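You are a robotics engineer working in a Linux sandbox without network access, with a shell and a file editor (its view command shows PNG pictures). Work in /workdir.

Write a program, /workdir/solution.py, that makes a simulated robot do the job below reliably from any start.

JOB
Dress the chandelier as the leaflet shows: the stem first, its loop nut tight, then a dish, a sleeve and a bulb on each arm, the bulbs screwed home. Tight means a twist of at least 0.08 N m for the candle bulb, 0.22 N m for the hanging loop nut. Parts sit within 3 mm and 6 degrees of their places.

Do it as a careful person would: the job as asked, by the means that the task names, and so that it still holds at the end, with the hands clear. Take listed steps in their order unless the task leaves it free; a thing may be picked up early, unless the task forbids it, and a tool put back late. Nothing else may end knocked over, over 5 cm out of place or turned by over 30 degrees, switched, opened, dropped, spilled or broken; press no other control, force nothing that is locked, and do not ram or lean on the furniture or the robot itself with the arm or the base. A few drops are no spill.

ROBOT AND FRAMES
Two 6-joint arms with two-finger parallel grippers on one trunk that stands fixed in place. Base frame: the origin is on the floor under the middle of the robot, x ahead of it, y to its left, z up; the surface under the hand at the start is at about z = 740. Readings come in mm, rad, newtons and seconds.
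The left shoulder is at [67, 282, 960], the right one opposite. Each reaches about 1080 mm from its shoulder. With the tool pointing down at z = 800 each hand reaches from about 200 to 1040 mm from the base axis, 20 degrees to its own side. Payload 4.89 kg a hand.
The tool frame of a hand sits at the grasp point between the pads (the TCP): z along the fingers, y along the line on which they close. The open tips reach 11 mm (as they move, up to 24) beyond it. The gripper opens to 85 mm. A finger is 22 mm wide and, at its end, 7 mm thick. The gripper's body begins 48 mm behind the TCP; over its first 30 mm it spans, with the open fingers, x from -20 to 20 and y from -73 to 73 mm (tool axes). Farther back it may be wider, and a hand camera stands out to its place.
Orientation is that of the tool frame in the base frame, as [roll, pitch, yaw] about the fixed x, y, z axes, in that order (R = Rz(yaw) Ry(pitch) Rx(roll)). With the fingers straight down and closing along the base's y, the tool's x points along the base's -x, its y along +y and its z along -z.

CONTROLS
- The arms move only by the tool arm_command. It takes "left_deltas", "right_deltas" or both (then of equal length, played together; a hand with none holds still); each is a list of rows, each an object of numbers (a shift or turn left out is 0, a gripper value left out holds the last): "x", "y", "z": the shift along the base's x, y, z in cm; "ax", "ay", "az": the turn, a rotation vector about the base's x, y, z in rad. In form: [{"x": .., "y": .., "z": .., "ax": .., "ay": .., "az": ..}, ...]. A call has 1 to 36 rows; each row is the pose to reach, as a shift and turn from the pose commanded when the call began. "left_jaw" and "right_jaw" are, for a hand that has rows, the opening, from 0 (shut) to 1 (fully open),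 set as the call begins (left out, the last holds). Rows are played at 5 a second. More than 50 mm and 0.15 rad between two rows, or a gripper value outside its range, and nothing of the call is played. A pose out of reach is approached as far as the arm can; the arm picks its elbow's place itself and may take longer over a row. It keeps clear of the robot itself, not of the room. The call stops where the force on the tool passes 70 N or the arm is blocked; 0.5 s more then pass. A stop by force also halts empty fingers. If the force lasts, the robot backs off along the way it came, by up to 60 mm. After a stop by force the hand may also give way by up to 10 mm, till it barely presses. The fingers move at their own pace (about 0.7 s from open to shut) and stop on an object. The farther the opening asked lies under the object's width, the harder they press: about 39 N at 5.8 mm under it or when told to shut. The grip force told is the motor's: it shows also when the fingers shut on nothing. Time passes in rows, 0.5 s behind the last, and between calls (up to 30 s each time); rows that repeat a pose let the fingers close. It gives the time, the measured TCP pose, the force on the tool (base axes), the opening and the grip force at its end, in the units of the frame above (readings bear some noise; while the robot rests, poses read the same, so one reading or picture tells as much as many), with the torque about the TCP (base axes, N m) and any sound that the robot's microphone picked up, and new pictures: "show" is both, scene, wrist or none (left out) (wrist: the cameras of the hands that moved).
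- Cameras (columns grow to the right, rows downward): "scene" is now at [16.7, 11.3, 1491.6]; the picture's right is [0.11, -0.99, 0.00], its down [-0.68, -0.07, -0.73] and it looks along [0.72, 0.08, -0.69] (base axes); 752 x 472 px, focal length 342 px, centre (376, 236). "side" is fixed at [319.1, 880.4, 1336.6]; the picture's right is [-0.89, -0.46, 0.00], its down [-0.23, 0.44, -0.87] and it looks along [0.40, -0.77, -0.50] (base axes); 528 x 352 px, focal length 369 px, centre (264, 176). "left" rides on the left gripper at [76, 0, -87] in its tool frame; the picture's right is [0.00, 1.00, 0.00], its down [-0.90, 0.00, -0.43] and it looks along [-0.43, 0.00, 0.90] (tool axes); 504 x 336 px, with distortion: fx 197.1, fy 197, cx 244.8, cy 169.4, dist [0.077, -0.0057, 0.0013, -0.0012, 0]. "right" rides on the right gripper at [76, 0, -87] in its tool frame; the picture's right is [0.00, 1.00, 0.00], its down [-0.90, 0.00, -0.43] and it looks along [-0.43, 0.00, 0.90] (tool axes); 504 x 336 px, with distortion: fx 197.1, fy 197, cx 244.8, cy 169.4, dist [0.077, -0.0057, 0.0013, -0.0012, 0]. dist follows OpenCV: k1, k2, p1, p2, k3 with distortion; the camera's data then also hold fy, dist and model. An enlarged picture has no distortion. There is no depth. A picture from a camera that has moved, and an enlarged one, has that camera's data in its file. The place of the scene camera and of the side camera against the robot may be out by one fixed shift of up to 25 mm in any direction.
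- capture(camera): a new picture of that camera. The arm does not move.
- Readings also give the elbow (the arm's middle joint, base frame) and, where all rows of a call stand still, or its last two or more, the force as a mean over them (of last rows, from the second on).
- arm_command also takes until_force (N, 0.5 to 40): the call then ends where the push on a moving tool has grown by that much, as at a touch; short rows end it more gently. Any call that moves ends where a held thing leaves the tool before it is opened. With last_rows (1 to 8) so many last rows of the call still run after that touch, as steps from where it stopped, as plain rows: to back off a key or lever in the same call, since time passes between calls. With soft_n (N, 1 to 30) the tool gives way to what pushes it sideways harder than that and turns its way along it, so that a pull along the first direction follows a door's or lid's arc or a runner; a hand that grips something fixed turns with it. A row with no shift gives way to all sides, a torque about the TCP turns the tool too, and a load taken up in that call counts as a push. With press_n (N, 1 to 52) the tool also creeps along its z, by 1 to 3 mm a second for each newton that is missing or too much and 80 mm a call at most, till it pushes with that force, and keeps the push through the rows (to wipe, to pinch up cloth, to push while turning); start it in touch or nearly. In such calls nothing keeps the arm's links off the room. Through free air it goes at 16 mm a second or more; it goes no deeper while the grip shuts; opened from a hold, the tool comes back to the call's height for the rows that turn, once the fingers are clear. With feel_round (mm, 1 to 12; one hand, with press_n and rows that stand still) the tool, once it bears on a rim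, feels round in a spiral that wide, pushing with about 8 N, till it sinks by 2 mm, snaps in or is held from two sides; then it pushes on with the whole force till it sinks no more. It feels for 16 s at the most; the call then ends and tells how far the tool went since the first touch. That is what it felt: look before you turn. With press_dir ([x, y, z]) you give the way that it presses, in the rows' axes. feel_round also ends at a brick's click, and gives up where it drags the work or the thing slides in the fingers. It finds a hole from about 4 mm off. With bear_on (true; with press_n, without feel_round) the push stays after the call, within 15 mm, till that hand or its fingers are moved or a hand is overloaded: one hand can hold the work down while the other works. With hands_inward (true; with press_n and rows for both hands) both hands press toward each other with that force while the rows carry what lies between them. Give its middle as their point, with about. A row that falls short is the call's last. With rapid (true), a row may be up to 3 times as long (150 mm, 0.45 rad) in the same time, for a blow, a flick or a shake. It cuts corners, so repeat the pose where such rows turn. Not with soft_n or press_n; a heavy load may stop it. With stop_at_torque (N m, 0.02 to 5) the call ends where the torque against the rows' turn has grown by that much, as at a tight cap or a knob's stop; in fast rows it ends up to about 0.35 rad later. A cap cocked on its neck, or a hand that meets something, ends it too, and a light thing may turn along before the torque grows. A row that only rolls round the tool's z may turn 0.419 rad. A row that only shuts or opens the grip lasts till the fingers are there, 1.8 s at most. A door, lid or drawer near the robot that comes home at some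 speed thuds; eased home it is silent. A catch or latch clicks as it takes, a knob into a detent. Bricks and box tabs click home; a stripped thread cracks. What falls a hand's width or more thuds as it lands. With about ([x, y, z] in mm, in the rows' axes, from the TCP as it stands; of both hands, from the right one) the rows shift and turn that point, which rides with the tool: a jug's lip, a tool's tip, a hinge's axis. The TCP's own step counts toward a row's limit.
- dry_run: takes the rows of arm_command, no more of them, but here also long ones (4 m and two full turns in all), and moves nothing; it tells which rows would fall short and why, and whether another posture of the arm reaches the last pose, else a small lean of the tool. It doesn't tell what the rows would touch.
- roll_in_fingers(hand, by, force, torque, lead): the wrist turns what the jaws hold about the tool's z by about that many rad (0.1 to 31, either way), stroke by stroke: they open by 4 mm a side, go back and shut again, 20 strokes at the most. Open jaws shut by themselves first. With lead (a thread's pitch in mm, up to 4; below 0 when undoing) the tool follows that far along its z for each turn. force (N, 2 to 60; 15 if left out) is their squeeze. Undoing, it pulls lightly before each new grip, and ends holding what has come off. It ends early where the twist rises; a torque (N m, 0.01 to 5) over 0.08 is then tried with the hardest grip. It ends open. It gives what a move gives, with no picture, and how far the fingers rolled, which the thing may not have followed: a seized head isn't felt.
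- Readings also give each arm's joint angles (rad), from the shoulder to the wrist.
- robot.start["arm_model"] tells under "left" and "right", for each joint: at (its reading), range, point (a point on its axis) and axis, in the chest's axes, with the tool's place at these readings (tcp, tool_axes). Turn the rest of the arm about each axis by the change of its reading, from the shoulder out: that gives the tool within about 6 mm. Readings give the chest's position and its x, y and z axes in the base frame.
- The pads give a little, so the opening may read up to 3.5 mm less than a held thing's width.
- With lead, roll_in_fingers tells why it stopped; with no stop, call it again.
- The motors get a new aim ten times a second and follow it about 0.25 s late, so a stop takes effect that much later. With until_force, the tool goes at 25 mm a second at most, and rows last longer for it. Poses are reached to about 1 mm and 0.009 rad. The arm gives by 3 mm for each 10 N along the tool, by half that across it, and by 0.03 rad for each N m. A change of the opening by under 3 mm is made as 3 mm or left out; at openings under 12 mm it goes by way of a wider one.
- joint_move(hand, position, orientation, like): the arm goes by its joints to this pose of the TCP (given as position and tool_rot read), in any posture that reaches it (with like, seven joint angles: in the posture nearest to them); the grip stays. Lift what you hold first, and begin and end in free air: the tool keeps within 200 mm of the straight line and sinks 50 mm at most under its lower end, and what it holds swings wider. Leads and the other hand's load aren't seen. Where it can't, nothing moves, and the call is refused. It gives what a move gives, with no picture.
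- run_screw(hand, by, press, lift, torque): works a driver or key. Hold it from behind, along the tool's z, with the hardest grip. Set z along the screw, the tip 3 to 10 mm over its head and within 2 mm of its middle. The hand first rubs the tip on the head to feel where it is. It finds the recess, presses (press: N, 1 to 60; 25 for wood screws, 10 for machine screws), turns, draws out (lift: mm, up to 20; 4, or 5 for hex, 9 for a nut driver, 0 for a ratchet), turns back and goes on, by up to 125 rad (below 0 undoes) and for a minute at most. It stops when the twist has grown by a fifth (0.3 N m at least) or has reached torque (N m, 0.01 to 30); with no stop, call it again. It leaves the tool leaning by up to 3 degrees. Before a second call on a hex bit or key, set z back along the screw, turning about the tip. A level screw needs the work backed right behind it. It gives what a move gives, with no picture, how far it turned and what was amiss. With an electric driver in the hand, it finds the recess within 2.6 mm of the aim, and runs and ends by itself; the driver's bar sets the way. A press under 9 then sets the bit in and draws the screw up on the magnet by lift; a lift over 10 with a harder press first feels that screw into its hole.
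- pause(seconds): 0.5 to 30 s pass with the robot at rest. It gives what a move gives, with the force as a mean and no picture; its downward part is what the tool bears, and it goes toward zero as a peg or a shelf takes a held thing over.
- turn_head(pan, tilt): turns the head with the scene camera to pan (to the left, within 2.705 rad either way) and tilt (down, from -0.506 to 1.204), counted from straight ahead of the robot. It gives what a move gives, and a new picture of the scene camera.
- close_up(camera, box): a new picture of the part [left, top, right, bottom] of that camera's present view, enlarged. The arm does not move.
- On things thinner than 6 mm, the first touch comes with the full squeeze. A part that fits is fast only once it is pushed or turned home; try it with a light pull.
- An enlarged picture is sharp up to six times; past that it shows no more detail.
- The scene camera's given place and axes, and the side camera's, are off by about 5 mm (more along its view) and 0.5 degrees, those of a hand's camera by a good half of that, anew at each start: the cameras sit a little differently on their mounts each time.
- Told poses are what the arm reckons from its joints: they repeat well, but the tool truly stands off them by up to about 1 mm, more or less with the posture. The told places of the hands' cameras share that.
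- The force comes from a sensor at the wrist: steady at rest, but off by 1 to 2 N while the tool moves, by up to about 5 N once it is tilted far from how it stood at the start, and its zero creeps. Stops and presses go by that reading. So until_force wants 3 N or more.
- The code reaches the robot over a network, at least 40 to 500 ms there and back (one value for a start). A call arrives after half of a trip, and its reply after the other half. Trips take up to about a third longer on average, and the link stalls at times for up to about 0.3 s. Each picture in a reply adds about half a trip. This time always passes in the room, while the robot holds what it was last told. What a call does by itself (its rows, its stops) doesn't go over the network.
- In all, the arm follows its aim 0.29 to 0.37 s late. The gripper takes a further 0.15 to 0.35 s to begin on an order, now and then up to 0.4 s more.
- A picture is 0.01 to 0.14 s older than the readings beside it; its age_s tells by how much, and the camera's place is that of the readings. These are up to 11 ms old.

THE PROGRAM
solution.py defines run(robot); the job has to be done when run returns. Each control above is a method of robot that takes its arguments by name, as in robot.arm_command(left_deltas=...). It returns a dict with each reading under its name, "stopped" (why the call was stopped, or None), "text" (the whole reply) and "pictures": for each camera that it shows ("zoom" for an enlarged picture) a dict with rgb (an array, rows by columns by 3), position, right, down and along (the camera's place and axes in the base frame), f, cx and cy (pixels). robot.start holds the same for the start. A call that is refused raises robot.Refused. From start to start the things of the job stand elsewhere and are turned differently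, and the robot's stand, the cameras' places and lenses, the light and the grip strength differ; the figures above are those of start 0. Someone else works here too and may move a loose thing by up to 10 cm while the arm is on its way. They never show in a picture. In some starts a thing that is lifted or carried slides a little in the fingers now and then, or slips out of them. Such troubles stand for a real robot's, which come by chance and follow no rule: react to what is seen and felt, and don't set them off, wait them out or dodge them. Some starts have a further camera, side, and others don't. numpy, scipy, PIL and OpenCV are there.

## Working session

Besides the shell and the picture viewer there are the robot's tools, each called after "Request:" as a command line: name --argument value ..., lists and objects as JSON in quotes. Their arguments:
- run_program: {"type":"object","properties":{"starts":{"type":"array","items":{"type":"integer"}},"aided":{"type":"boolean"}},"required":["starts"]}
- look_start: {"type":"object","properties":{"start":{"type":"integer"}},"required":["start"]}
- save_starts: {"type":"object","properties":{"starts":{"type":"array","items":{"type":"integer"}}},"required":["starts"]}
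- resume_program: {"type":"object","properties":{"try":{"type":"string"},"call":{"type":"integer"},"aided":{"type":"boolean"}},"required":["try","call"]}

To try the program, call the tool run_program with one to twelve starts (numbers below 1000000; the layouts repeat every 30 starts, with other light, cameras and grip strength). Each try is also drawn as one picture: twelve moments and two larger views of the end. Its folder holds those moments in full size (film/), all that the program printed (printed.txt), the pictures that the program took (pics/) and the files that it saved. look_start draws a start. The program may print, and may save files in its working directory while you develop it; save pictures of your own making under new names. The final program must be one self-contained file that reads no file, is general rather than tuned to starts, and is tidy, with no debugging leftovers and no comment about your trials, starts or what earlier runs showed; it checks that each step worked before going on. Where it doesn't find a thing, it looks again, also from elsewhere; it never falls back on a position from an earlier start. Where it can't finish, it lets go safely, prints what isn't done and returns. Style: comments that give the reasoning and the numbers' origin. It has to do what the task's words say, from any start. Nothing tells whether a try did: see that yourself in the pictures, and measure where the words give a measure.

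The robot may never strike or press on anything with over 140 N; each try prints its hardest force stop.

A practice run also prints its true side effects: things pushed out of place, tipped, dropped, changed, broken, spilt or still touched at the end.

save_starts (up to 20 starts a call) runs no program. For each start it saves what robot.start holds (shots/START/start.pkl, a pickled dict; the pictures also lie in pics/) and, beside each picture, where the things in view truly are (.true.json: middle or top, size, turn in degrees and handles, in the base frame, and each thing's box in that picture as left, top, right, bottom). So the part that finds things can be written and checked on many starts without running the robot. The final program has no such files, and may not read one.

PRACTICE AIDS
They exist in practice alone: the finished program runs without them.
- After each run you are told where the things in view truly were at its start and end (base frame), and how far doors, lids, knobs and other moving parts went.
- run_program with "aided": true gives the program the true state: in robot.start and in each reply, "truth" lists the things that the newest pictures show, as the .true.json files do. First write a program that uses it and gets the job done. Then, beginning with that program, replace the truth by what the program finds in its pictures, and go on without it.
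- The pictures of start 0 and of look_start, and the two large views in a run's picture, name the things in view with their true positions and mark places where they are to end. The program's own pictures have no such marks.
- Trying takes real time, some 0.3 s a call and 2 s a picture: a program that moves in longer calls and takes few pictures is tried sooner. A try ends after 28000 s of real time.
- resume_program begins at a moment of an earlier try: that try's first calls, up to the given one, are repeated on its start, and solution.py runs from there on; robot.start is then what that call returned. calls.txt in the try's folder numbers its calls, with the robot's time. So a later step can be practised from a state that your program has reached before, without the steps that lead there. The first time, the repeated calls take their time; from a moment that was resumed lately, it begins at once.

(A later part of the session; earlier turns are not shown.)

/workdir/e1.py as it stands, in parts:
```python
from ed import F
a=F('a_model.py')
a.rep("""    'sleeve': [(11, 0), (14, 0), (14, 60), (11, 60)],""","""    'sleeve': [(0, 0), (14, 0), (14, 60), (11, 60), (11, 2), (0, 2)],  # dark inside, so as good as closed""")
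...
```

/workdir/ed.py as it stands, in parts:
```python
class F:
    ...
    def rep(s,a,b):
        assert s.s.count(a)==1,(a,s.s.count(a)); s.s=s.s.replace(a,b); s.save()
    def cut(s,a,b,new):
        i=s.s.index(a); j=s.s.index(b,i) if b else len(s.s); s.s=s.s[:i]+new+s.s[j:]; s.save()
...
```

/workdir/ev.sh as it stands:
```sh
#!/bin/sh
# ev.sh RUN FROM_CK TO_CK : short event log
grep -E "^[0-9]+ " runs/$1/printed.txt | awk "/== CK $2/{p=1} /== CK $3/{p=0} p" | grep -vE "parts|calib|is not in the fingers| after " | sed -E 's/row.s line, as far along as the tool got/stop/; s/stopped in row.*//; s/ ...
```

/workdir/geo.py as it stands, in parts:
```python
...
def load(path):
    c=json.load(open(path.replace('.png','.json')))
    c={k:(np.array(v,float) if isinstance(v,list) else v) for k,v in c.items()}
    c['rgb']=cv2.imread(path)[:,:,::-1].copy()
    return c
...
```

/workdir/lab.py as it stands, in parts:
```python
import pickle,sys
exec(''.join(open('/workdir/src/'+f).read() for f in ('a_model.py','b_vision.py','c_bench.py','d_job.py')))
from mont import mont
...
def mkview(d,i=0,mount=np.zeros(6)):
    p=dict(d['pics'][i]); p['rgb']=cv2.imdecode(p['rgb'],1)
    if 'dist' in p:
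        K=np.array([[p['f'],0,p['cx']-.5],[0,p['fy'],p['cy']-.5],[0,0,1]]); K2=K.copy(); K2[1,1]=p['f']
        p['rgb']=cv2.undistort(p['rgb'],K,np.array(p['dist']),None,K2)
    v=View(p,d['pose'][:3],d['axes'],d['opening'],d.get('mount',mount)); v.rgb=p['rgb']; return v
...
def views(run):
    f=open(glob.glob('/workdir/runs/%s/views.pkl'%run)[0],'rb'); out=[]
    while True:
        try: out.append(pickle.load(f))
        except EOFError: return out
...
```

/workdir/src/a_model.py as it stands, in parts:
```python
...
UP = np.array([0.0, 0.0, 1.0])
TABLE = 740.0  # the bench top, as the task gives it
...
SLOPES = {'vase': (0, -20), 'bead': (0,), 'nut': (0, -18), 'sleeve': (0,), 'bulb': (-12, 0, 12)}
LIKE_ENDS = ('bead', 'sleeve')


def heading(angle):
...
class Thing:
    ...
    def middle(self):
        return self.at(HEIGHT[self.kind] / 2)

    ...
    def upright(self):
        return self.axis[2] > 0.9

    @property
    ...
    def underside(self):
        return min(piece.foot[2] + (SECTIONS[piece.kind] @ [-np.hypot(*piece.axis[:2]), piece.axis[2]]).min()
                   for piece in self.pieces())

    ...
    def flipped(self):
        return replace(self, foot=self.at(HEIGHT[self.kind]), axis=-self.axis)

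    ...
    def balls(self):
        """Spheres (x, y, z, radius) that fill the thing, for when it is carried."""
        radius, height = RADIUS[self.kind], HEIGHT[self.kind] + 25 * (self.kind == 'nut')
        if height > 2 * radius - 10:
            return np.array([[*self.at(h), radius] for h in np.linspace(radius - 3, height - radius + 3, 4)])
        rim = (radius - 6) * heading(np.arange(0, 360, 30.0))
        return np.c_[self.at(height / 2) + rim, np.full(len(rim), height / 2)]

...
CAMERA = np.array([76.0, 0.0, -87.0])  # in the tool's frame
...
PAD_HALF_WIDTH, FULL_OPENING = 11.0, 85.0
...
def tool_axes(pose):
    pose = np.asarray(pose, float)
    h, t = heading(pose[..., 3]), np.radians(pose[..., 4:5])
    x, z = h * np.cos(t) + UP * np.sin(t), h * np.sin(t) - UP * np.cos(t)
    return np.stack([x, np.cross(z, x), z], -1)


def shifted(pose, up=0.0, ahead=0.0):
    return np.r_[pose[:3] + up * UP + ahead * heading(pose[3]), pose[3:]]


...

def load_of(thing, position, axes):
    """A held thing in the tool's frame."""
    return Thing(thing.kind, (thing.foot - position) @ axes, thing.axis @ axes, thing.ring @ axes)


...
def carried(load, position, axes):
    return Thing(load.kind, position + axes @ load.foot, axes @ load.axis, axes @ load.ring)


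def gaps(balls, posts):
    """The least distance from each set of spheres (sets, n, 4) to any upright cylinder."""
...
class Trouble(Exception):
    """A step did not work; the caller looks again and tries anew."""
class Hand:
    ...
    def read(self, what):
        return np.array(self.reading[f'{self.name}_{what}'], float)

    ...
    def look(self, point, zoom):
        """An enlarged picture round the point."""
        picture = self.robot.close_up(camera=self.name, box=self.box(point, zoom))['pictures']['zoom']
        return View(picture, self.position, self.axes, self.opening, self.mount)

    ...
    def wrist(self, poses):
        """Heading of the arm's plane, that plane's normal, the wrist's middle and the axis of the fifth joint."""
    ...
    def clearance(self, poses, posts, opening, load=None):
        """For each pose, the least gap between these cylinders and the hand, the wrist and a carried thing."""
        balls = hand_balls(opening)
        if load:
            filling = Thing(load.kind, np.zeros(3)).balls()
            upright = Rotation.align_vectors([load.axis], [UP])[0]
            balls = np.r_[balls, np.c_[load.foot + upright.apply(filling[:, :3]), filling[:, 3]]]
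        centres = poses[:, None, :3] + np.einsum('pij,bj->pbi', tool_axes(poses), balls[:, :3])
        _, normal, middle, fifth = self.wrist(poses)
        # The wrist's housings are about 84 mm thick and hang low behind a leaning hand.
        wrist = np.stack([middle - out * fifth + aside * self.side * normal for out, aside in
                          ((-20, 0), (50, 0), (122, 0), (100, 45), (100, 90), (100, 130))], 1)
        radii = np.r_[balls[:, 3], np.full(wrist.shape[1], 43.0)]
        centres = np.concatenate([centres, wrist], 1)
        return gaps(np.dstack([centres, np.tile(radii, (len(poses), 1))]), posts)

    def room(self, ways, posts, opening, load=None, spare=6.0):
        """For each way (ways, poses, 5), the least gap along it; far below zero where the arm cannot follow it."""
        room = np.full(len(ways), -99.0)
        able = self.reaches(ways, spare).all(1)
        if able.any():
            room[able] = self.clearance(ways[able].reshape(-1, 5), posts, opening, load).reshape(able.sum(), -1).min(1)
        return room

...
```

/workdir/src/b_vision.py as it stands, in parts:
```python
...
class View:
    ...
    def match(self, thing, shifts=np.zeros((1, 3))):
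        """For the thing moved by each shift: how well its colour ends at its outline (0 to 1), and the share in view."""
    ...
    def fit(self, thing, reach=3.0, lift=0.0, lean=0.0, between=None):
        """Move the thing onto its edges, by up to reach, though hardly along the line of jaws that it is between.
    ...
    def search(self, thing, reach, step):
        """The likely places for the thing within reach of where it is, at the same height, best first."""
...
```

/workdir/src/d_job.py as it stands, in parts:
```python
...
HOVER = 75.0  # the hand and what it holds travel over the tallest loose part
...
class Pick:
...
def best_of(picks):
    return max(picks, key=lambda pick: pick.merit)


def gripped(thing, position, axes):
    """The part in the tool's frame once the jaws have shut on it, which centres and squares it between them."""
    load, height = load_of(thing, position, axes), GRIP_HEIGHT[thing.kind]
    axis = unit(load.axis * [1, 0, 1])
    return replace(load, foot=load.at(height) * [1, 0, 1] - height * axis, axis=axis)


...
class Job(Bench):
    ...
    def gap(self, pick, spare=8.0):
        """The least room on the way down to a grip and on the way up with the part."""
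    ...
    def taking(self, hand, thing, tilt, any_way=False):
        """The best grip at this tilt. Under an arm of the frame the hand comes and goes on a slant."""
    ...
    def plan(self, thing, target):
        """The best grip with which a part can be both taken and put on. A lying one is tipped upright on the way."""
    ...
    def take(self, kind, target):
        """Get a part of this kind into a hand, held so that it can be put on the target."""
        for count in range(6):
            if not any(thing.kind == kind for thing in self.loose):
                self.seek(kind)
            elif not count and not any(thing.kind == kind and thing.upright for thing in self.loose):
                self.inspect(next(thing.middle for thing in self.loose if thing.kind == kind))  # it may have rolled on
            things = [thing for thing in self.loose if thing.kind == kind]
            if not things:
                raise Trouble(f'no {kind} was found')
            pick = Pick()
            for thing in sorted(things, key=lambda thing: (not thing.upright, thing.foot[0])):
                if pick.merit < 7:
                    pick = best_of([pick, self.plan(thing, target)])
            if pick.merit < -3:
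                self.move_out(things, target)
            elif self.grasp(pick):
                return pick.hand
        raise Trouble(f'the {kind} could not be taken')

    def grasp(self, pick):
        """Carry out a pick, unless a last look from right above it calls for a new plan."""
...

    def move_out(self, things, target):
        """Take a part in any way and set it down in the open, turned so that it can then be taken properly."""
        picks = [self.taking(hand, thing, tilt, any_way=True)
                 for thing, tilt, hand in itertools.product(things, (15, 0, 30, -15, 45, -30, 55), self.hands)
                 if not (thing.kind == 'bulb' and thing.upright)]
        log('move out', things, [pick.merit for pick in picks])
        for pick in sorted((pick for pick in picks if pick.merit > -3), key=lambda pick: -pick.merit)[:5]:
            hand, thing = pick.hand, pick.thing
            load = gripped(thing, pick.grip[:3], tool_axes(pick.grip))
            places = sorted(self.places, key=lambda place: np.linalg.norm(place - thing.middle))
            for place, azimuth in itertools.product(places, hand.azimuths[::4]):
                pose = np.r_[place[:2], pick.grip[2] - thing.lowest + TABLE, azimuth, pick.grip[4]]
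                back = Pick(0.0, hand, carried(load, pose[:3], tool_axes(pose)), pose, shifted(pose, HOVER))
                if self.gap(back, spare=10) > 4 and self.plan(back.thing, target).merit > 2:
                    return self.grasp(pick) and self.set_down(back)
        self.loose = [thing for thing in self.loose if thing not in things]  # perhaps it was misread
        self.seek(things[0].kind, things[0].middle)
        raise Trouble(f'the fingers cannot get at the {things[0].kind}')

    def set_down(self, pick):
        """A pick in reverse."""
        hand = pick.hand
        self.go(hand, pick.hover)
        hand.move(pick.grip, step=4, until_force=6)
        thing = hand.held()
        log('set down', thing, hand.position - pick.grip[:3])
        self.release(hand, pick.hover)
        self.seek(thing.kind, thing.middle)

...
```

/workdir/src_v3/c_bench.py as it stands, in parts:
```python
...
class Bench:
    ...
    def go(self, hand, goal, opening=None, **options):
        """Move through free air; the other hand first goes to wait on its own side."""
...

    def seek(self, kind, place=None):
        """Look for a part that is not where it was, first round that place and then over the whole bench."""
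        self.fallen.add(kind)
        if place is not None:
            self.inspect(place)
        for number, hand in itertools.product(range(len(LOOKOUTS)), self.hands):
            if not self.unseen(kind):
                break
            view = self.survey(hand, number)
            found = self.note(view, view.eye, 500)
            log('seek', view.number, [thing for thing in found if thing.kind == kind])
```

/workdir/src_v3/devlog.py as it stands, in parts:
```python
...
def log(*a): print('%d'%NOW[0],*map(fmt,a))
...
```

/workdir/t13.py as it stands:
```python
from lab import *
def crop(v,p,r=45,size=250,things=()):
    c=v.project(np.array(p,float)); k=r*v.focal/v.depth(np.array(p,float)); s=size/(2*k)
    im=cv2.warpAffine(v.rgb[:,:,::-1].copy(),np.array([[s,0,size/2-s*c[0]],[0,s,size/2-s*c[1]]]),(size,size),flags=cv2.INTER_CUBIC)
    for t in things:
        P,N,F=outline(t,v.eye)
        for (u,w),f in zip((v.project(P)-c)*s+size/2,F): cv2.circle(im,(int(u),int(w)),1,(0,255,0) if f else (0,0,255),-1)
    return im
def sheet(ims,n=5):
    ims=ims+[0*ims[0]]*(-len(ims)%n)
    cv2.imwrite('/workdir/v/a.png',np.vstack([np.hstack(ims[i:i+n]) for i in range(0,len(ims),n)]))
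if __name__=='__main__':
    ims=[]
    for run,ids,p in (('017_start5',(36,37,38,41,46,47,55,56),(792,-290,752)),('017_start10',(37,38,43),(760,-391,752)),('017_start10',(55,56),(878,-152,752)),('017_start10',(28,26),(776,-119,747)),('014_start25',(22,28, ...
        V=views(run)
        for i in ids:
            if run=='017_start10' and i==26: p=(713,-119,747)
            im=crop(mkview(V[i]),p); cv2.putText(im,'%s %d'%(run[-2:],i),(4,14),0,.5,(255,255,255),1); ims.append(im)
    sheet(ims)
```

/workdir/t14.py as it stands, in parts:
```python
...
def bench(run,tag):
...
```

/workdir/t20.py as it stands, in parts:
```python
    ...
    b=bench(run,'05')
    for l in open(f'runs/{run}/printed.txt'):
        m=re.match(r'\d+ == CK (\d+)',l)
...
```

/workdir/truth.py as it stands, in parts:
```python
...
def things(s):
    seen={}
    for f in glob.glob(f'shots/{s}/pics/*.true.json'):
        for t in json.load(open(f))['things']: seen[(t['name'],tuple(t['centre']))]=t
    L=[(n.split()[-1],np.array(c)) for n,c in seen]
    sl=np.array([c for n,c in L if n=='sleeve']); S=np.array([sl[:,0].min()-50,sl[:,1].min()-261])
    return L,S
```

```bash
cd /workdir; for r in runs/019_*; do echo "== $r $(grep -c 'screwed True' $r/printed.txt) $(grep -E 'tighten' $r/printed.txt | sed -E 's/.*released //' | tr '\n' ' ')"; awk '/== CK/{ck=$4} /TROUBLE|SOUND|SHORT|not there|anew|move out| met | feel /{print ck, $0}' $r/printed.txt | sed -E 's/ +/ /g' | cut -c1-120; done; grep -HE " beside " runs/019_*/printed.txt | sed -E 's/ +/ /g; s/\[ /[/g; s/runs.019_//; s/.printed.txt//' | python3 -c "
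import sys,re
for l in sys.stdin:
    m=re.search(r'held \[(.*?)\] \[(.*?)\] (\S+) \S+ target \[(.*?)\] (\S+)',l); d=[float(x) for x in m[1].split()]; a=[float(x) for x in m[2].split()]; t=[float(x) for x in m[4].split()]
    if max(map(abs,d))>2.5 or max(map(abs,a))>2 or float(m[3])<.5 or float(m[5])<.5 or max(map(abs,t))>1.8: print(l.strip()[:130])
"
```

```text
== runs/019_start44 6 47.00 -3.00 -2.00 54.00 43.00 40.00 29.00 33.00 
18 1277 feel 7.19 [-0.8 0.6] [1. 1.2 1.6] stopped in row 2 (right hand): it sank and bears again, or is held from two si
== runs/019_start46 6 42.00 38.00 36.00 29.00 53.00 35.00 
04 194 not there 22 [nut[ 764. -359.3 739.9] s0.75 ring88,0]
16 937 feel 7.56 [ 1.7 -0.2] [-0.8 0. 0.5] stopped in row 2 (right hand): it sank and bears again, or is held from two s
== runs/019_start48 6 41.00 -2.00 1.00 33.00 32.00 4.00 47.00 46.00 35.00 
03 189 SOUND thud
03 189 SHORT [802.5 -14.8 993.5 50. 39.7] [[ 832.9 -156.6 993.5 25.1 39.9], [802.5 -14.8 993.5 50. 39.7], [802.5 -14.8 9
03 189 TROUBLE the right hand did not get to its place: stopped in row 5 (right hand): the held thing left the tool; the
03 211 TROUBLE the crown is not in the fingers [[[ 810.7 -119.5 835. 29.9 35. ], 27.20, stopped in row 6 (right hand): t
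03 235 TROUBLE the crown is not in the fingers [[[ 808.6 -116.4 839.4 35. 35. ], 68.00, None]]
18 1427 feel 7.87 [1. 1.2] [1.6 2.1 0.2] stopped in row 2 (right hand): it sank and bears again, or is held from two sid
== runs/019_start49 6 37.00 48.00 46.00 44.00 53.00 51.00 
03 183 TROUBLE the crown is not in the fingers [[[ 840.6 -149.4 839.4 30. 35. ], 68.00, None]]
== runs/019_start50 6 46.00 -7.00 34.00 38.00 34.00 28.00 34.00 
09 480 TROUBLE the dish is not in the fingers [[[813.1 258.1 839. -20.1 35. ], 70.30, None]]
== runs/019_start52 6 40.00 -3.00 5.00 42.00 46.00 33.00 36.00 7.00 31.00 
== runs/019_start53 6 35.00 18.00 36.00 48.00 49.00 27.00 49.00 
01 103 not there 12 [vase[ 781.8 -230.2 739.9] s0.84]
05 377 SOUND thud
05 377 SHORT [940.8 81.9 925.4 -65. 34.9] [[699.2 307.6 955.4 -15. 35. ], [940.8 81.9 955.4 -65. 34.9], [940.8 81.9 925.
05 377 TROUBLE the left hand did not get to its place: stopped in row 5 (left hand): the held thing left the tool; the c
== runs/019_start54 6 45.00 10.00 37.00 37.00 28.00 39.00 42.00 
01 105 TROUBLE the vase is not in the fingers [[[ 672. -275.6 839.5 79.9 34.9], 29.20, stopped in row 7 (right hand): th
start46:142 beside 16 az 50.00 12.00 held [0.3 -0.5 -3.7] [0.6 -0. ] 0.82 0.82 target [0.6 0.5] 0.75 w 42.20
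start46:209 beside 24 az 50.00 12.00 held [-0.1 -0.8 -6.3] [0.8 0. ] 0.77 0.64 target [0.4 0.4] 0.63 w 27.80
start48:1416 beside 74 az 55.00 12.00 held [-2.9 -3.3 -1.6] [0.1 1.1] 0.80 0.80 target [0.2 -0.3] 0.89 w 32.50
```

View /workdir/runs/019_start48/film.png

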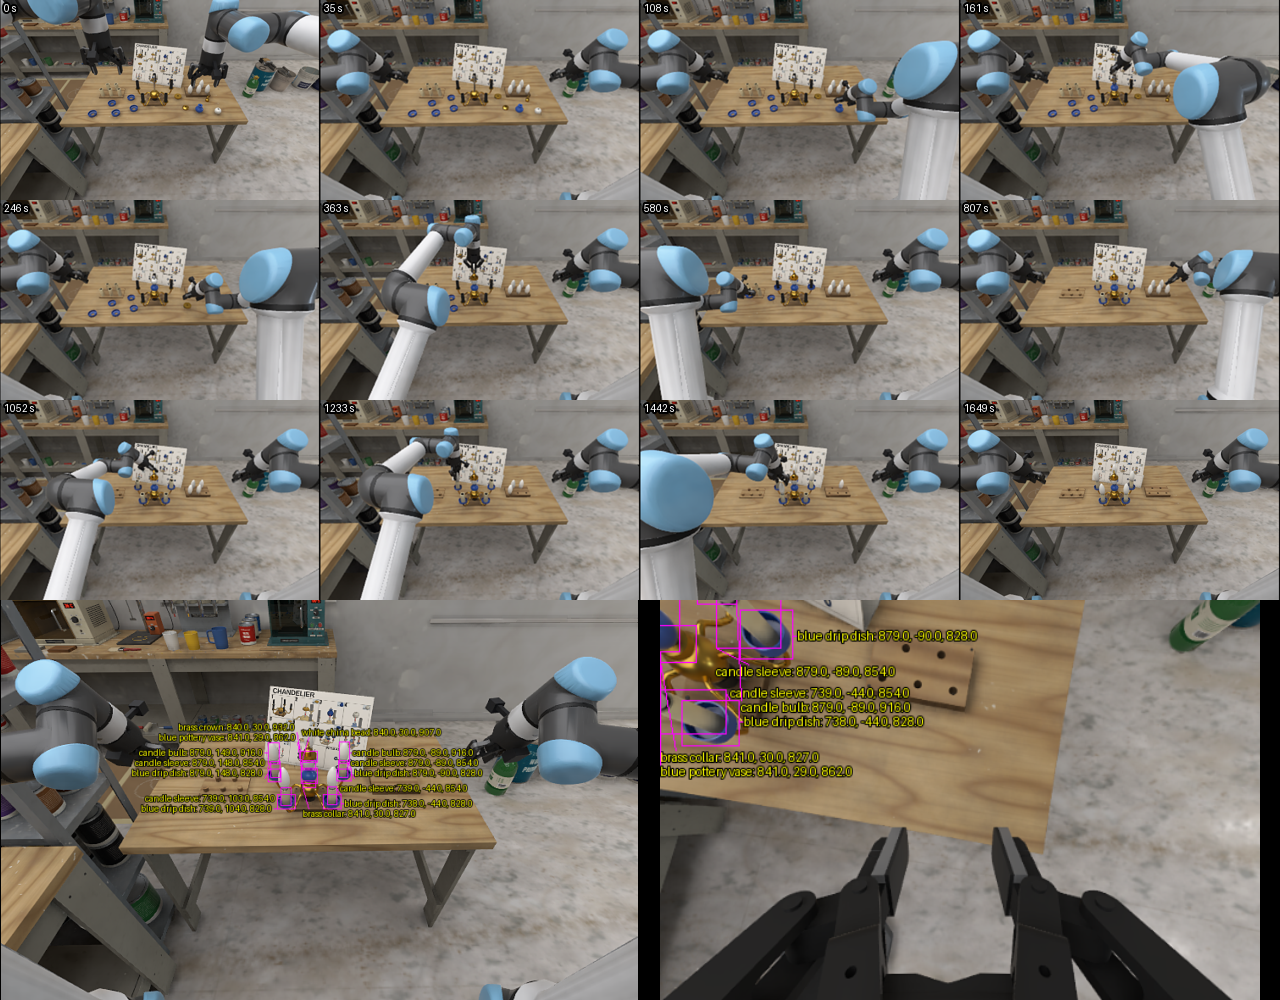

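```bash
cd /workdir && f(){ grep -E "^[0-9]+ " runs/$1/printed.txt | awk "/== CK $2/{p=1} /== CK $3/{p=0} p" | sed -E 's/row.s line, as far along as the tool got/stop/; s/ +/ /g; s/\[ /[/g' | awk -v k=$4 '/inspect|seek/{n=split($0,a,/, |\[[a-z]/); printf "%s %s %s:",$1,$2,$3; s=$0; while(match(s,k"\\[[^]]*\\] s[0-9.]*")){printf " %s",substr(s,RSTART,RLENGTH); s=substr(s,RSTART+RLENGTH)}; print ""; next} {print}' | cut -c1-170; }; f 019_start48 03 04 crown; f 019_start49 03 04 crown | head -9; f 019_start50 09 10 dish | head -8; f 019_start53 05 06 dish; f 019_start54 01 02 vase
```

```text
168 == CK 03 53
168 plan crown[866.6 -140.7 739.2] s0.92 right [25. 40.] [-27.2 -12.7] 7.31
184 shut 18 crown[866. -141.1 740. ] s0.75 [-0.6 -0.1 0.5] w 55.90 29.5
189 SOUND thud
189 SHORT [802.5 -14.8 993.5 50. 39.7] [[832.9 -156.6 993.5 25.1 39.9], [802.5 -14.8 993.5 50. 39.7], [802.5 -14.8 993.5 50. 39.7]] [833.1 -156.5 984.7] [0.1 0.6 0. 1.5 2
189 TROUBLE the right hand did not get to its place: stopped in row 5 (right hand): the held thing left the tool; the commanded pose is now the measured one [[[833.1 -156
192 inspect 19: crown[816.5 -116.3 740.1] s0.44
192 plan crown[816.5 -116.3 740.1] s0.44 right [30. 35.] [0. 0.] 11.70
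209 shut 20 crown[816.2 -116.5 740. ] s0.77 [0.4 0.2 -0.1] w 55.30 29.7
211 TROUBLE the crown is not in the fingers [[[810.7 -119.5 835. 29.9 35. ], 27.20, stopped in row 6 (right hand): the held thing left the tool; the commanded pose is now
215 inspect 21: crown[814.4 -112.7 739.9] s0.55
215 plan crown[814.4 -112.7 739.9] s0.55 right [35. 35.] [0. 0.] 11.70
231 shut 22 crown[813.8 -112.8 740.1] s0.74 [-0.8 -0.3 1.3] w 0.00 23.4
235 TROUBLE the crown is not in the fingers [[[808.6 -116.4 839.4 35. 35. ], 68.00, None]]
238 inspect 23: crown[768. -196.9 739.5] s0.82
238 plan crown[768. -196.9 739.5] s0.82 right [25. 35.] [0. 0.] 11.70
255 shut 24 crown[767.2 -196.5 740. ] s0.76 [0.3 -0.2 0.7] w 54.70 29.1
261 beside 25 az 50.00 12.00 held [0.4 -0.3 -1.2] [-0.1 -0.2] 0.65 0.65 target [-0. -0.2] 0.71 w 54.70
267 down 29.57 of 28.00 [0.2 -0.1] [1.5 2. 0.5] w 54.70 stop
270 after 26 [-0. 0.2 0.2] 0.69 0.99
163 == CK 03 53
163 plan crown[871.7 -131.5 739.7] s0.92 right [30. 35.] [-26. -15.] 10.20
178 shut 18 crown[871.9 -131.2 740.1] s0.60 [-0.3 -0.2 0.8] w 0.00 31.2
183 TROUBLE the crown is not in the fingers [[[840.6 -149.4 839.4 30. 35. ], 68.00, None]]
186 inspect 19: crown[784.5 -115.8 740.5] s0.52
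186 plan crown[784.5 -115.8 740.5] s0.52 right [40. 35.] [0. 0.] 11.70
202 shut 20 crown[784.2 -115.6 739.9] s0.67 [0.3 -0.3 0.4] w 56.00 38.7
208 beside 21 az 50.00 12.00 held [0.2 0.2 -0.4] [-0.3 0. ] 0.67 0.67 target [0.2 0.4] 0.68 w 56.00
214 down 28.90 of 28.00 [-0. 0.3] [-0.2 -1.9 0.6] w 56.00 stop
466 == CK 09 165
466 plan dish[819.4 256.1 739.3] s0.84 left [-20. 35.] [0. 0.] 11.70
476 shut 37 dish[818.7 256.2 739.5] s0.83 [-0.5 -0.2 1.9] w 0.00 17.1
480 TROUBLE the dish is not in the fingers [[[813.1 258.1 839. -20.1 35. ], 70.30, None]]
482 inspect 38: dish[749.8 284.9 740.4] s0.68
482 plan dish[749.8 284.9 740.4] s0.68 left [-15. 35.] [0. 0.] 11.70
492 shut 39 dish[750.2 285. 739.6] s0.82 [-0. 0.3 0.6] w 54.80 21.0
499 beside 40 az -50.00 12.00 held [-0. -0.1 0.2] [-0.3 0.1] 0.72 0.72 target [-0.3 -0.2] 0.77 w 54.80
362 == CK 05 122
362 plan dish[705. 306.3 740.2] s0.62 left [-15. 35.] [0. 0.] 11.70
373 shut 26 dish[704.9 306. 739.6] s0.88 [0.4 -0.8 0.6] w 55.00 29.8
377 SOUND thud
377 SHORT [940.8 81.9 925.4 -65. 34.9] [[699.2 307.6 955.4 -15. 35. ], [940.8 81.9 955.4 -65. 34.9], [940.8 81.9 925.4 -65. 34.9]] [700.1 306.4 955.3] [-0.1 0.3 0. 2. 2.9
377 TROUBLE the left hand did not get to its place: stopped in row 5 (left hand): the held thing left the tool; the commanded pose is now the measured one [[[700.1 306.4 
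379 inspect 27: dish[779.6 476.1 739.9] s0.72 dish[759. 144.1 739.8] s0.70 dish[864.5 204.4 740.1] s0.70 dish[801.1 357.7 740.1] s0.68 dish[701.9 326.5 739.9] s0.66
379 plan dish[701.9 326.5 739.9] s0.66 left [-10. 35.] [0. 0.] 11.70
390 shut 28 dish[702.1 326.4 739.6] s0.88 [-0.3 -0.3 -0.2] w 54.20 30.3
397 beside 29 az -65.00 12.00 held [-0.1 -0.1 0.1] [0.1 0.2] 0.74 0.74 target [-0.3 0.3] 0.72 w 54.20
404 down 64.78 of 64.30 [0.2 0. ] [0.7 0.6 0.9] w 54.20 stop
407 after 30 [0.2 0.2 -1.1] 0.75 0.59
91 == CK 01 31
91 plan vase[671.5 -275.3 739.7] s0.74 right [80. 35.] [0. 0.] 11.70
103 shut 12 vase[672.4 -273.6 740.3] s0.74 [-0.2 -0.4 0.1] w 53.20 24.7
105 TROUBLE the vase is not in the fingers [[[672. -275.6 839.5 79.9 34.9], 29.20, stopped in row 7 (right hand): the held thing left the tool; the commanded pose is now 
108 inspect 13: vase[659.3 -274.1 740. ] s0.49
108 plan vase[659.3 -274.1 740. ] s0.49 right [15. 35.] [0. 0.] 11.70
130 shut 14 vase[659.8 -273.8 740.3] s0.69 [0.5 -0.4 0.3] w 51.20 24.4
136 beside 15 az 65.00 12.00 held [-0.3 0.9 1. ] [0.2 0.5] 0.66 0.66 target [-0. 0.8] 0.75 w 51.20
144 down 116.78 of 118.00 [0.1 -0. ] [-0.8 0.5 1. ] w 51.20 stop
147 after 16 [0.1 0.8 2.3] 0.73 0.88
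```

```bash
cd /workdir && cat > t23.py <<'E'
from t14 import *
ims=[]
for run,i,p in (('019_start48',18,(866,-141,750)),('019_start48',20,(816,-116,750)),('019_start48',24,(767,-196,750)),('019_start48',26,(840,30,935)),('019_start44',20,(840,30,935)),
  ('019_start53',26,(705,306,750)),('019_start53',28,(702,326,750)),('019_start53',30,(965,30,830)),('019_start54',14,(660,-274,770)),('019_start54',16,(840,30,865))):
    im=crop(mkview(views(run)[i]),p,42,240); cv2.putText(im,'%s %d'%(run[-2:],i),(4,14),0,.5,(255,255,255),1); ims.append(im)
sheet(ims,5)
E
python3 t23.py
```

```text
(no output)
```

View /workdir/v/a.png

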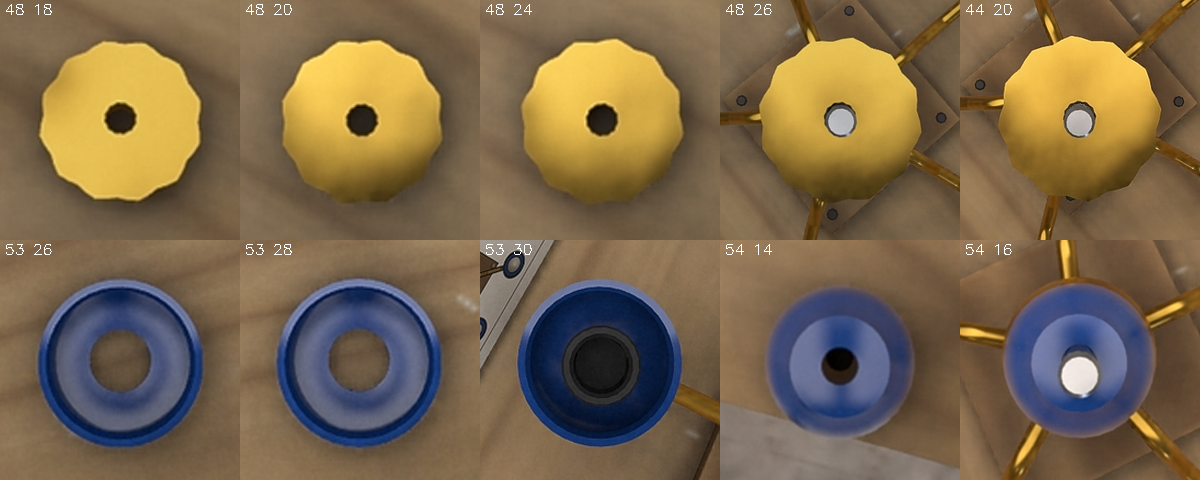

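```bash
cd /workdir && cat > t24.py <<'E'
from t14 import *
import re
ims=[]
for s in (44,46,48,49,50,52,53,54):
    run='019_start%d'%s; V=views(run); txt=open(f'runs/{run}/printed.txt').read()
    m=re.search(r'shut (\d+) crown\[\s*(\S+)\s+(\S+)',txt); p=(float(m[2]),float(m[3]),748)
    late=max(i for i,d in enumerate(V) if d['tag']=='line_up' and d['load']['kind']=='dish' and d['hand']=='left')
    for i,q in ((int(m[1]),p),(1,p)):
        im=crop(mkview(V[i]),q,40,150); cv2.putText(im,'%d %d'%(s,i),(4,14),0,.5,(255,255,255),1); ims.append(im)
    import glob
    f=cv2.imread(sorted(glob.glob(f'runs/{run}/film/*.png'))[-1]); ims.append(cv2.resize(f[150:200,295:345],(150,150),interpolation=cv2.INTER_CUBIC))
sheet(ims,12)
E
python3 t24.py; grep -il "crown" runs/01[1-8]*/printed.txt | xargs grep -lE "DROPPED crown"; ls runs/019_start48 | tr '\n' ' '
```

```text
runs/017_start10/printed.txt
runs/017_start5/printed.txt
runs/017_start7/printed.txt
runs/017_start9/printed.txt
calls.txt ck_00.pkl ck_01.pkl ck_02.pkl ck_03.pkl ck_04.pkl ck_05.pkl ck_06.pkl ck_07.pkl ck_08.pkl ck_09.pkl ck_10.pkl ck_11.pkl ck_12.pkl ck_13.pkl ck_14.pkl ck_15.pkl ck_16.pkl ck_17.pkl ck_18.pkl ck_19.pkl film film.png pics printed.txt solution.py views.pkl 
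```

View /workdir/v/a.png

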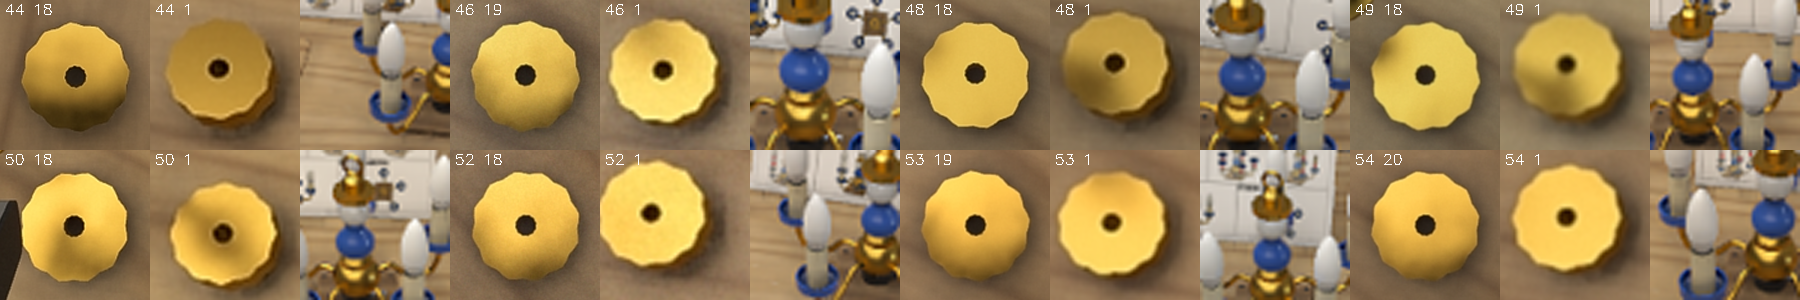

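```bash
cd /workdir && for r in 017_start10 017_start5 017_start7 017_start9; do echo $r; ./ev.sh $r 03 04 110 | grep -E "shut|beside"; done; cat > t25.py <<'E'
from t14 import *
import re,glob
ims=[]
for run in ('019_start48','019_start44','017_start10','017_start5','017_start7','017_start9'):
    V=views(run); p=np.array([840,30,933.]); c=[]
    ck=pickle.load(open(f'runs/{run}/ck_04.pkl','rb'))['n']
    for i,d in enumerate(V):
        if d['call']>ck:
            q=d['pics'][0]; r=p-np.array(q['position']); z=r@q['along']
            if z>40:
                u,w=q['cx']+q['f']*(r@q['right'])/z,q['cy']+q['f']*(r@q['down'])/z
                if 40<u<2*0+460 and 40<w<300: c.append((np.hypot(*r[:2])/max(-r[2],1)*min(1,q['f']/z/1.2),i))
    for _,i in sorted(c)[::-1][:2]:
        im=crop(mkview(V[i]),p,45,220); cv2.putText(im,'%s %d'%(run,i),(4,14),0,.5,(255,255,255),1); ims.append(im)
sheet(ims,6)
E
python3 t25.py
```

```text
017_start10
315 shut 26 crown[ 713.6 -118.9 739.9] s0.63 [ 0.3 -0.2 0.3] w 55.40 37.6
342 shut 28 crown[ 776. -119. 740.] s0.63 [ 0.1 -0. 0.5] w 55.40 37.3
347 beside 29 az 50.00 12.00 held [ 1.4 0.3 -10.9] [-0.3 0. ] 0.45 0.30 target [0.2 0.7] 0.65 w 55.40
357 beside 30 az 50.00 12.00 held [-0.1 0.2 0.2] [ 0.4 -0.3] 0.43 0.43 target [0.3 0.5] 0.70 w 55.40
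367 beside 31 az 50.00 12.00 held [-0. 0.1 0.5] [ 0.3 -0.8] 0.43 0.43 target [0.2 0.5] 0.67 w 55.40
403 shut 33 crown[ 776.6 -119.1 739.9] s0.64 [-0.3 -0.5 0.4] w 55.40 37.3
409 beside 34 az 50.00 12.00 held [ 0.9 -0.7 0.3] [-0.4 -0.1] 0.42 0.42 target [0.1 0.5] 0.65 w 55.40
017_start5
362 shut 30 crown[ 816.8 -109. 740. ] s0.85 [0.3 0.3 0.4] w 54.40 25.9
385 shut 32 crown[ 813.6 -108.2 740. ] s0.86 [ 0.1 -0.5 0. ] w 54.40 25.8
390 beside 33 az 50.00 12.00 held [-0.5 0.9 0.3] [-0.4 -0.3] 0.65 0.65 target [-0.2 0.5] 0.70 w 54.40
017_start7
1383 shut 93 crown[730.9 -97.6 739.9] s0.67 [-0.3 -0.4 -0.2] w 53.60 32.6
1439 shut 97 crown[727. -98.5 740. ] s0.67 [ 0.2 -0.1 -0.2] w 55.30 32.4
1444 beside 98 az 50.00 12.00 held [ 0.6 -0.1 -1.1] [-0.1 0. ] 0.72 0.72 target [0.6 0.6] 0.71 w 55.30
1454 beside 99 az 50.00 12.00 held [-0.3 0.1 -0.2] [-0.1 0.1] 0.71 0.71 target [0.5 0.5] 0.70 w 55.30
1464 beside 100 az 50.00 12.00 held [-0.3 -0.8 -0.9] [-0.1 0.1] 0.68 0.68 target [0.5 0.6] 0.71 w 54.70
1532 shut 104 crown[726.4 -99.3 739.9] s0.58 [-0.2 -0.1 0.2] w 54.70 32.5
1537 beside 105 az 50.00 12.00 held [ 0.2 0. -2.1] [ 0.1 -0.4] 0.69 0.69 target [0.4 0.5] 0.66 w 54.70
1547 beside 106 az 50.00 12.00 held [ 0.1 -0.1 -0.3] [0.2 0.1] 0.67 0.67 target [0.6 0.3] 0.69 w 54.70
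1558 beside 107 az 50.00 12.00 held [ 0.3 -0. 0.1] [-0. -0.1] 0.68 0.68 target [0.7 0.4] 0.68 w 54.70
1622 shut 111 crown[726.7 -99.7 739.9] s0.59 [ 0.1 -0.4 0.2] w 54.30 32.9
1627 beside 112 az 50.00 12.00 held [ 0.4 -0. -0.7] [-0.3 -0.2] 0.68 0.68 target [0.5 0.5] 0.69 w 54.30
1638 beside 113 az 50.00 12.00 held [-0.1 0.1 -1.5] [-0.4 -0.4] 0.67 0.67 target [0.3 0.4] 0.67 w 54.30
1648 beside 114 az 50.00 12.00 held [0.1 0.3 0.3] [0.2 0.1] 0.70 0.70 target [0.5 0.6] 0.71 w 54.30
1713 shut 118 crown[ 727.6 -100. 739.9] s0.59 [ 0.1 0.2 -0.2] w 54.30 32.5
1770 shut 123 crown[716.7 -86.5 740. ] s0.50 [ 0.1 -0.1 0.5] w 54.70 32.6
1776 beside 124 az 50.00 12.00 held [ 0.6 0.6 -0.7] [-0.3 -0.3] 0.69 0.69 target [0.3 0.5] 0.70 w 54.70
1786 beside 125 az 50.00 12.00 held [ 0.2 -0.1 0.2] [0.2 0.2] 0.67 0.67 target [0.6 0.5] 0.68 w 54.70
1796 beside 126 az 50.00 12.00 held [ 0.4 0. -0.1] [-0.2 0. ] 0.67 0.67 target [0.8 0.5] 0.71 w 54.70
017_start9
1624 shut 107 crown[ 823.5 -149. 740. ] s0.66 [ 0.4 -0.8 0.6] w 55.60 25.5
1651 shut 109 crown[ 834.2 -139.4 739.9] s0.66 [-0.2 -0.2 -0. ] w 55.20 26.0
1657 beside 110 az 50.00 12.00 held [ 0.6 -0.5 -0.5] [0. 0.2] 0.68 0.68 target [0.8 0.5] 0.70 w 55.20
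1668 beside 111 az 50.00 12.00 held [-0. 0.3 -0.1] [-0.3 0.2] 0.68 0.68 target [0.7 0.6] 0.71 w 55.20
1679 beside 112 az 50.00 12.00 held [-0.2 0. -0.4] [-0.3 0.2] 0.66 0.66 target [0.6 0.4] 0.72 w 55.20
1720 shut 114 crown[ 834.2 -139.2 740. ] s0.62 [0.1 0. 0.6] w 55.20 25.9
1725 beside 115 az 50.00 12.00 held [ 0.5 -0.3 -1.1] [0. 0.] 0.65 0.65 target [0.7 0.4] 0.69 w 55.20
1737 beside 116 az 50.00 12.00 held [0.1 0.1 0.3] [0.1 0.2] 0.68 0.68 target [0.6 0.6] 0.71 w 55.20
1747 beside 117 az 50.00 12.00 held [0. 0. 0.2] [-0.1 0.3] 0.68 0.68 target [0.8 0.7] 0.71 w 55.20
1787 shut 119 crown[ 834.2 -139.3 740. ] s0.59 [0.1 0.4 0. ] w 54.80 25.6
1793 beside 120 az 50.00 12.00 held [ 0.7 -0.4 -0.5] [-0.1 0.3] 0.67 0.67 target [0.7 0.5] 0.70 w 54.40
1803 beside 121 az 50.00 12.00 held [-0.1 -0.1 -1. ] [-0.1 -0.1] 0.65 0.65 target [0.7 0.3] 0.70 w 54.40
1814 beside 122 az 50.00 12.00 held [-0.2 0. 0. ] [-0.1 0. ] 0.65 0.65 target [0.5 0.6] 0.77 w 54.40
1855 shut 124 crown[ 833.9 -139.5 740. ] s0.63 [-0.2 -0.1 -0. ] w 54.40 25.9
1861 beside 125 az 50.00 12.00 held [ 0.8 -0.5 -0.8] [-0.1 -0.2] 0.69 0.69 target [0.7 0.4] 0.72 w 54.40
1871 beside 126 az 50.00 12.00 held [-0.3 0.3 0.1] [-0.2 0.4] 0.67 0.67 target [0.6 0.4] 0.73 w 54.40
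1882 beside 127 az 50.00 12.00 held [-0.1 -0.1 0. ] [-0.1 -0. ] 0.67 0.67 target [0.6 0.5] 0.73 w 54.40
1923 shut 129 crown[ 834.6 -139.8 739.9] s0.61 [-0.1 0.6 -0. ] w 54.40 25.5
1929 beside 130 az 50.00 12.00 held [ 0.5 -0.1 -1.1] [-0. -0.1] 0.65 0.65 target [0.5 0.4] 0.70 w 53.60
1940 beside 131 az 50.00 12.00 held [ 0.3 0.1 -0.6] [-0.2 -0.3] 0.64 0.64 target [0.6 0.4] 0.71 w 53.60
1951 beside 132 az 50.00 12.00 held [0.1 0.1 0.4] [0.2 0.1] 0.66 0.66 target [0.7 0.4] 0.72 w 53.60
```

View /workdir/v/a.png

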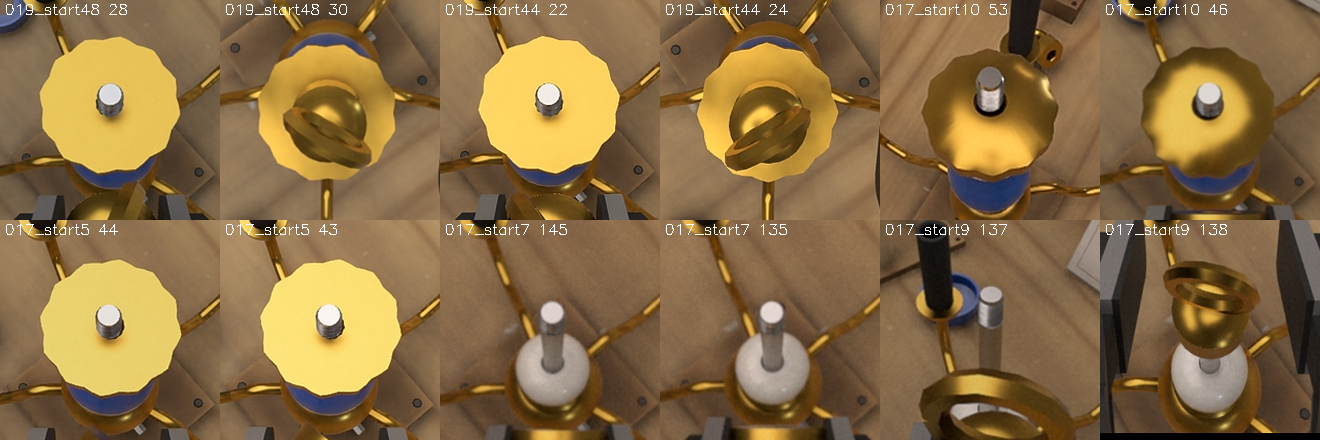

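```bash
cd /workdir && rm -rf src_v4 && cp -r src src_v4 && python3 - <<'E'
from ed import F
a=F('a_model.py')
a.rep("        return self.axis[2] > 0.9\n","        return abs(self.axis[2]) > 0.9\n")
a.rep("LIKE_ENDS = ('bead', 'sleeve')\n","LIKE_ENDS = ('bead', 'sleeve')\nFLAT = ('collar', 'crown', 'dish')  # these cannot topple, but may land upside down\n")
a.rep('''        return gaps(np.dstack([centres, np.tile(radii, (len(poses), 1))]), posts)
''','''        # Only the fingers and what they hold have business near the bench.
        body = np.r_[balls[:, 2] < -45, np.full(wrist.shape[1], True)]
        over = (centres[:, body, 2] - radii[body]).min(1) - TABLE
        return np.minimum(gaps(np.dstack([centres, np.tile(radii, (len(poses), 1))]), posts), 2 * over)
''')
c=F('c_bench.py')
c.rep('''    def seek(self, kind, place=None):''','''    def upside_down(self, thing):
        """From above a flat part looks much the same either way up; from aslant its hole shows off its rim's middle."""
        hands = sorted(self.hands, key=lambda hand: -hand.side * (thing.foot - self.frame.base)[1])
        posts = self.posts(but=thing)
        for hand, (up, back), azimuth in itertools.product(hands, ((70, 110), (130, 140)), (20, 60, -15, 100, 140, 300)):
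            pose = shifted(np.r_[thing.middle, -hand.side * azimuth, 50], up, -back)
            sight = np.linspace(thing.middle + 10 * UP, pose[:3] + tool_axes(pose) @ CAMERA, 20)
            if (hand.room(pose[None, None], self.posts(), FULL_OPENING, spare=20)[0] > 20
                    and gaps(np.c_[sight, np.full(20, 12)][None], posts)[0] > 0):
                self.go(hand, pose, FULL_OPENING)
                view = hand.look(thing.middle, 3.0)
                right, wrong = (view.fit(way, 4, lift=0.5).score for way in (thing, thing.flipped()))
                log('way up', view.number, thing, pose[3:], right, wrong)
                return wrong > right + 0.03
        return False

    def seek(self, kind, place=None):''')
d=F('d_job.py')
d.rep('''            if pick.merit < -3:
                self.move_out(things, target)
''','''            if pick.merit < -3:
                self.move_out(things, lambda thing: self.plan(thing, target))
            elif kind in FLAT and kind in self.fallen and self.upside_down(pick.thing):
                self.turn_over(pick.thing)
''')
d.cut('''    def move_out(''','''    def set_down(''','''    def ways_back(self, pick, tilt, drop=0.0):
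        """The ways to let go of a picked part in the open, at this tilt and this far over the bench."""
        hand, load = pick.hand, gripped(pick.thing, pick.grip[:3], tool_axes(pick.grip))
        places = sorted(self.places, key=lambda place: np.linalg.norm(place - pick.thing.middle))
        for place, azimuth in itertools.product(places, hand.azimuths[::4]):
            pose = np.r_[place[:2], TABLE, azimuth, tilt]
            pose[2] += TABLE + drop - carried(load, pose[:3], tool_axes(pose)).underside()
            back = Pick(0.0, hand, carried(load, pose[:3], tool_axes(pose)), pose, shifted(pose, HOVER))
            if self.gap(back, spare=10) > 4:
                yield back

    def move_out(self, things, planner):
        """Take a part in any way and set it down in the open, turned so that the planner finds a good grip on it."""
        picks = [self.taking(hand, thing, tilt, any_way=True)
                 for thing, tilt, hand in itertools.product(things, (15, 0, 30, -15, 45, -30, 55), self.hands)
                 if not (thing.kind == 'bulb' and thing.upright)]
        log('move out', things, [pick.merit for pick in picks])
        for pick in sorted((pick for pick in picks if pick.merit > -3), key=lambda pick: -pick.merit)[:5]:
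            for back in self.ways_back(pick, pick.grip[4]):
                if planner(back.thing).merit > 2:
                    return self.grasp(pick) and self.set_down(back)
        self.loose = [thing for thing in self.loose if thing not in things]  # perhaps it was misread
        self.seek(things[0].kind, things[0].middle)
        raise Trouble(f'the fingers cannot get at the {things[0].kind}')

    def turn_over(self, thing):
        """Tip a flat part by 115 degrees, all that the bench allows, and let go: from 110 on it falls on its other face."""
        def planner(thing):
            return best_of(self.taking(hand, thing, 60) for hand in self.hands)

        pick = planner(thing)
        back = next(self.ways_back(pick, pick.grip[4] - 115, drop=9), None) if pick.merit > 0 else None
        log('turn over', pick.merit, pick.grip, back and back.grip)
        if not back:
            self.move_out([thing], planner)
        elif self.grasp(pick):
            self.set_down(back)

''')
E
cat > t26.py <<'E'
from t14 import *
import re,collections
out=collections.defaultdict(list)
for s in (44,46,48,49,50,52,53,54):
    run='019_start%d'%s; V=views(run); b=bench(run,'00')
    for i in range(9):
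        d=dict(V[i]); d['mount']=b.hands[d['hand']=='right'].mount; v=mkview(d)
        for t in b.loose:
            if t.kind in FLAT:
                r=t.middle-v.eye; ang=np.degrees(np.arctan2(np.hypot(*r[:2]),-r[2])); m=v.match(t)
                if m[1][0]>.95 and m[0][0]>.5 and ang>22 and np.linalg.norm(r)<430: out[t.kind].append(v.fit(t,4,lift=.5).score-v.fit(t.flipped(),4,lift=.5).score)
    if s==44:
        for t in b.loose:
            if t.kind in FLAT:
                p=best_of(b.taking(h,t,60) for h in b.hands); k=next(b.ways_back(p,-55,9),None) if p.hand else None
                print(t.kind,t.foot.round(),p.merit,p.grip,k and k.grip,k and b.gap(k))
for k,x in out.items(): print(k,len(x),np.percentile(x,[0,10,50,90]))
E
python3 t26.py
```

```text
collar [713. -92. 740.] 12.0 [ 707.07 -102.19  761.8  -300.     60.  ] [ 712.71  -92.41  773.38 -130.    -55.  ] 4.643206596374512
crown [ 930. -124.  740.] -16.836023330688477 [ 928.04 -116.24  760.93  -75.     60.  ] [ 712.71  -92.41  777.73 -130.    -55.  ] 7.096904754638672
dish [783. 493. 740.] 9.305524826049805 [ 780.23  487.06  760.75 -295.     60.  ] [ 783.21  493.47  778.82 -110.    -55.  ] 5.27911376953125
dish [796. 401. 740.] 12.0 [ 792.63  394.34  760.75 -300.     60.  ] [ 796.21  400.54  778.84 -130.    -55.  ] 5.44146728515625
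dish [796. 272. 740.] 9.707332611083984 [ 790.64  267.61  760.81 -325.     60.  ] [ 796.38  271.63  778.82 -150.    -55.  ] 5.13153076171875
dish [691. 352. 740.] 12.0 [684.42 355.06 760.75 -30.    60.  ] [690.52 351.54 778.82 -70.   -55.  ] 5.24517822265625
dish [752. 168. 740.] 12.0 [749.65 174.99 760.83 -70.    60.  ] [ 752.05  168.4   778.82 -230.    -55.  ] 5.11376953125
dish 11 [-0.04 -0.01  0.04  0.07]
crown 7 [0.03 0.1  0.21 0.3 ]
collar 3 [0.09 0.12 0.22 0.22]
```

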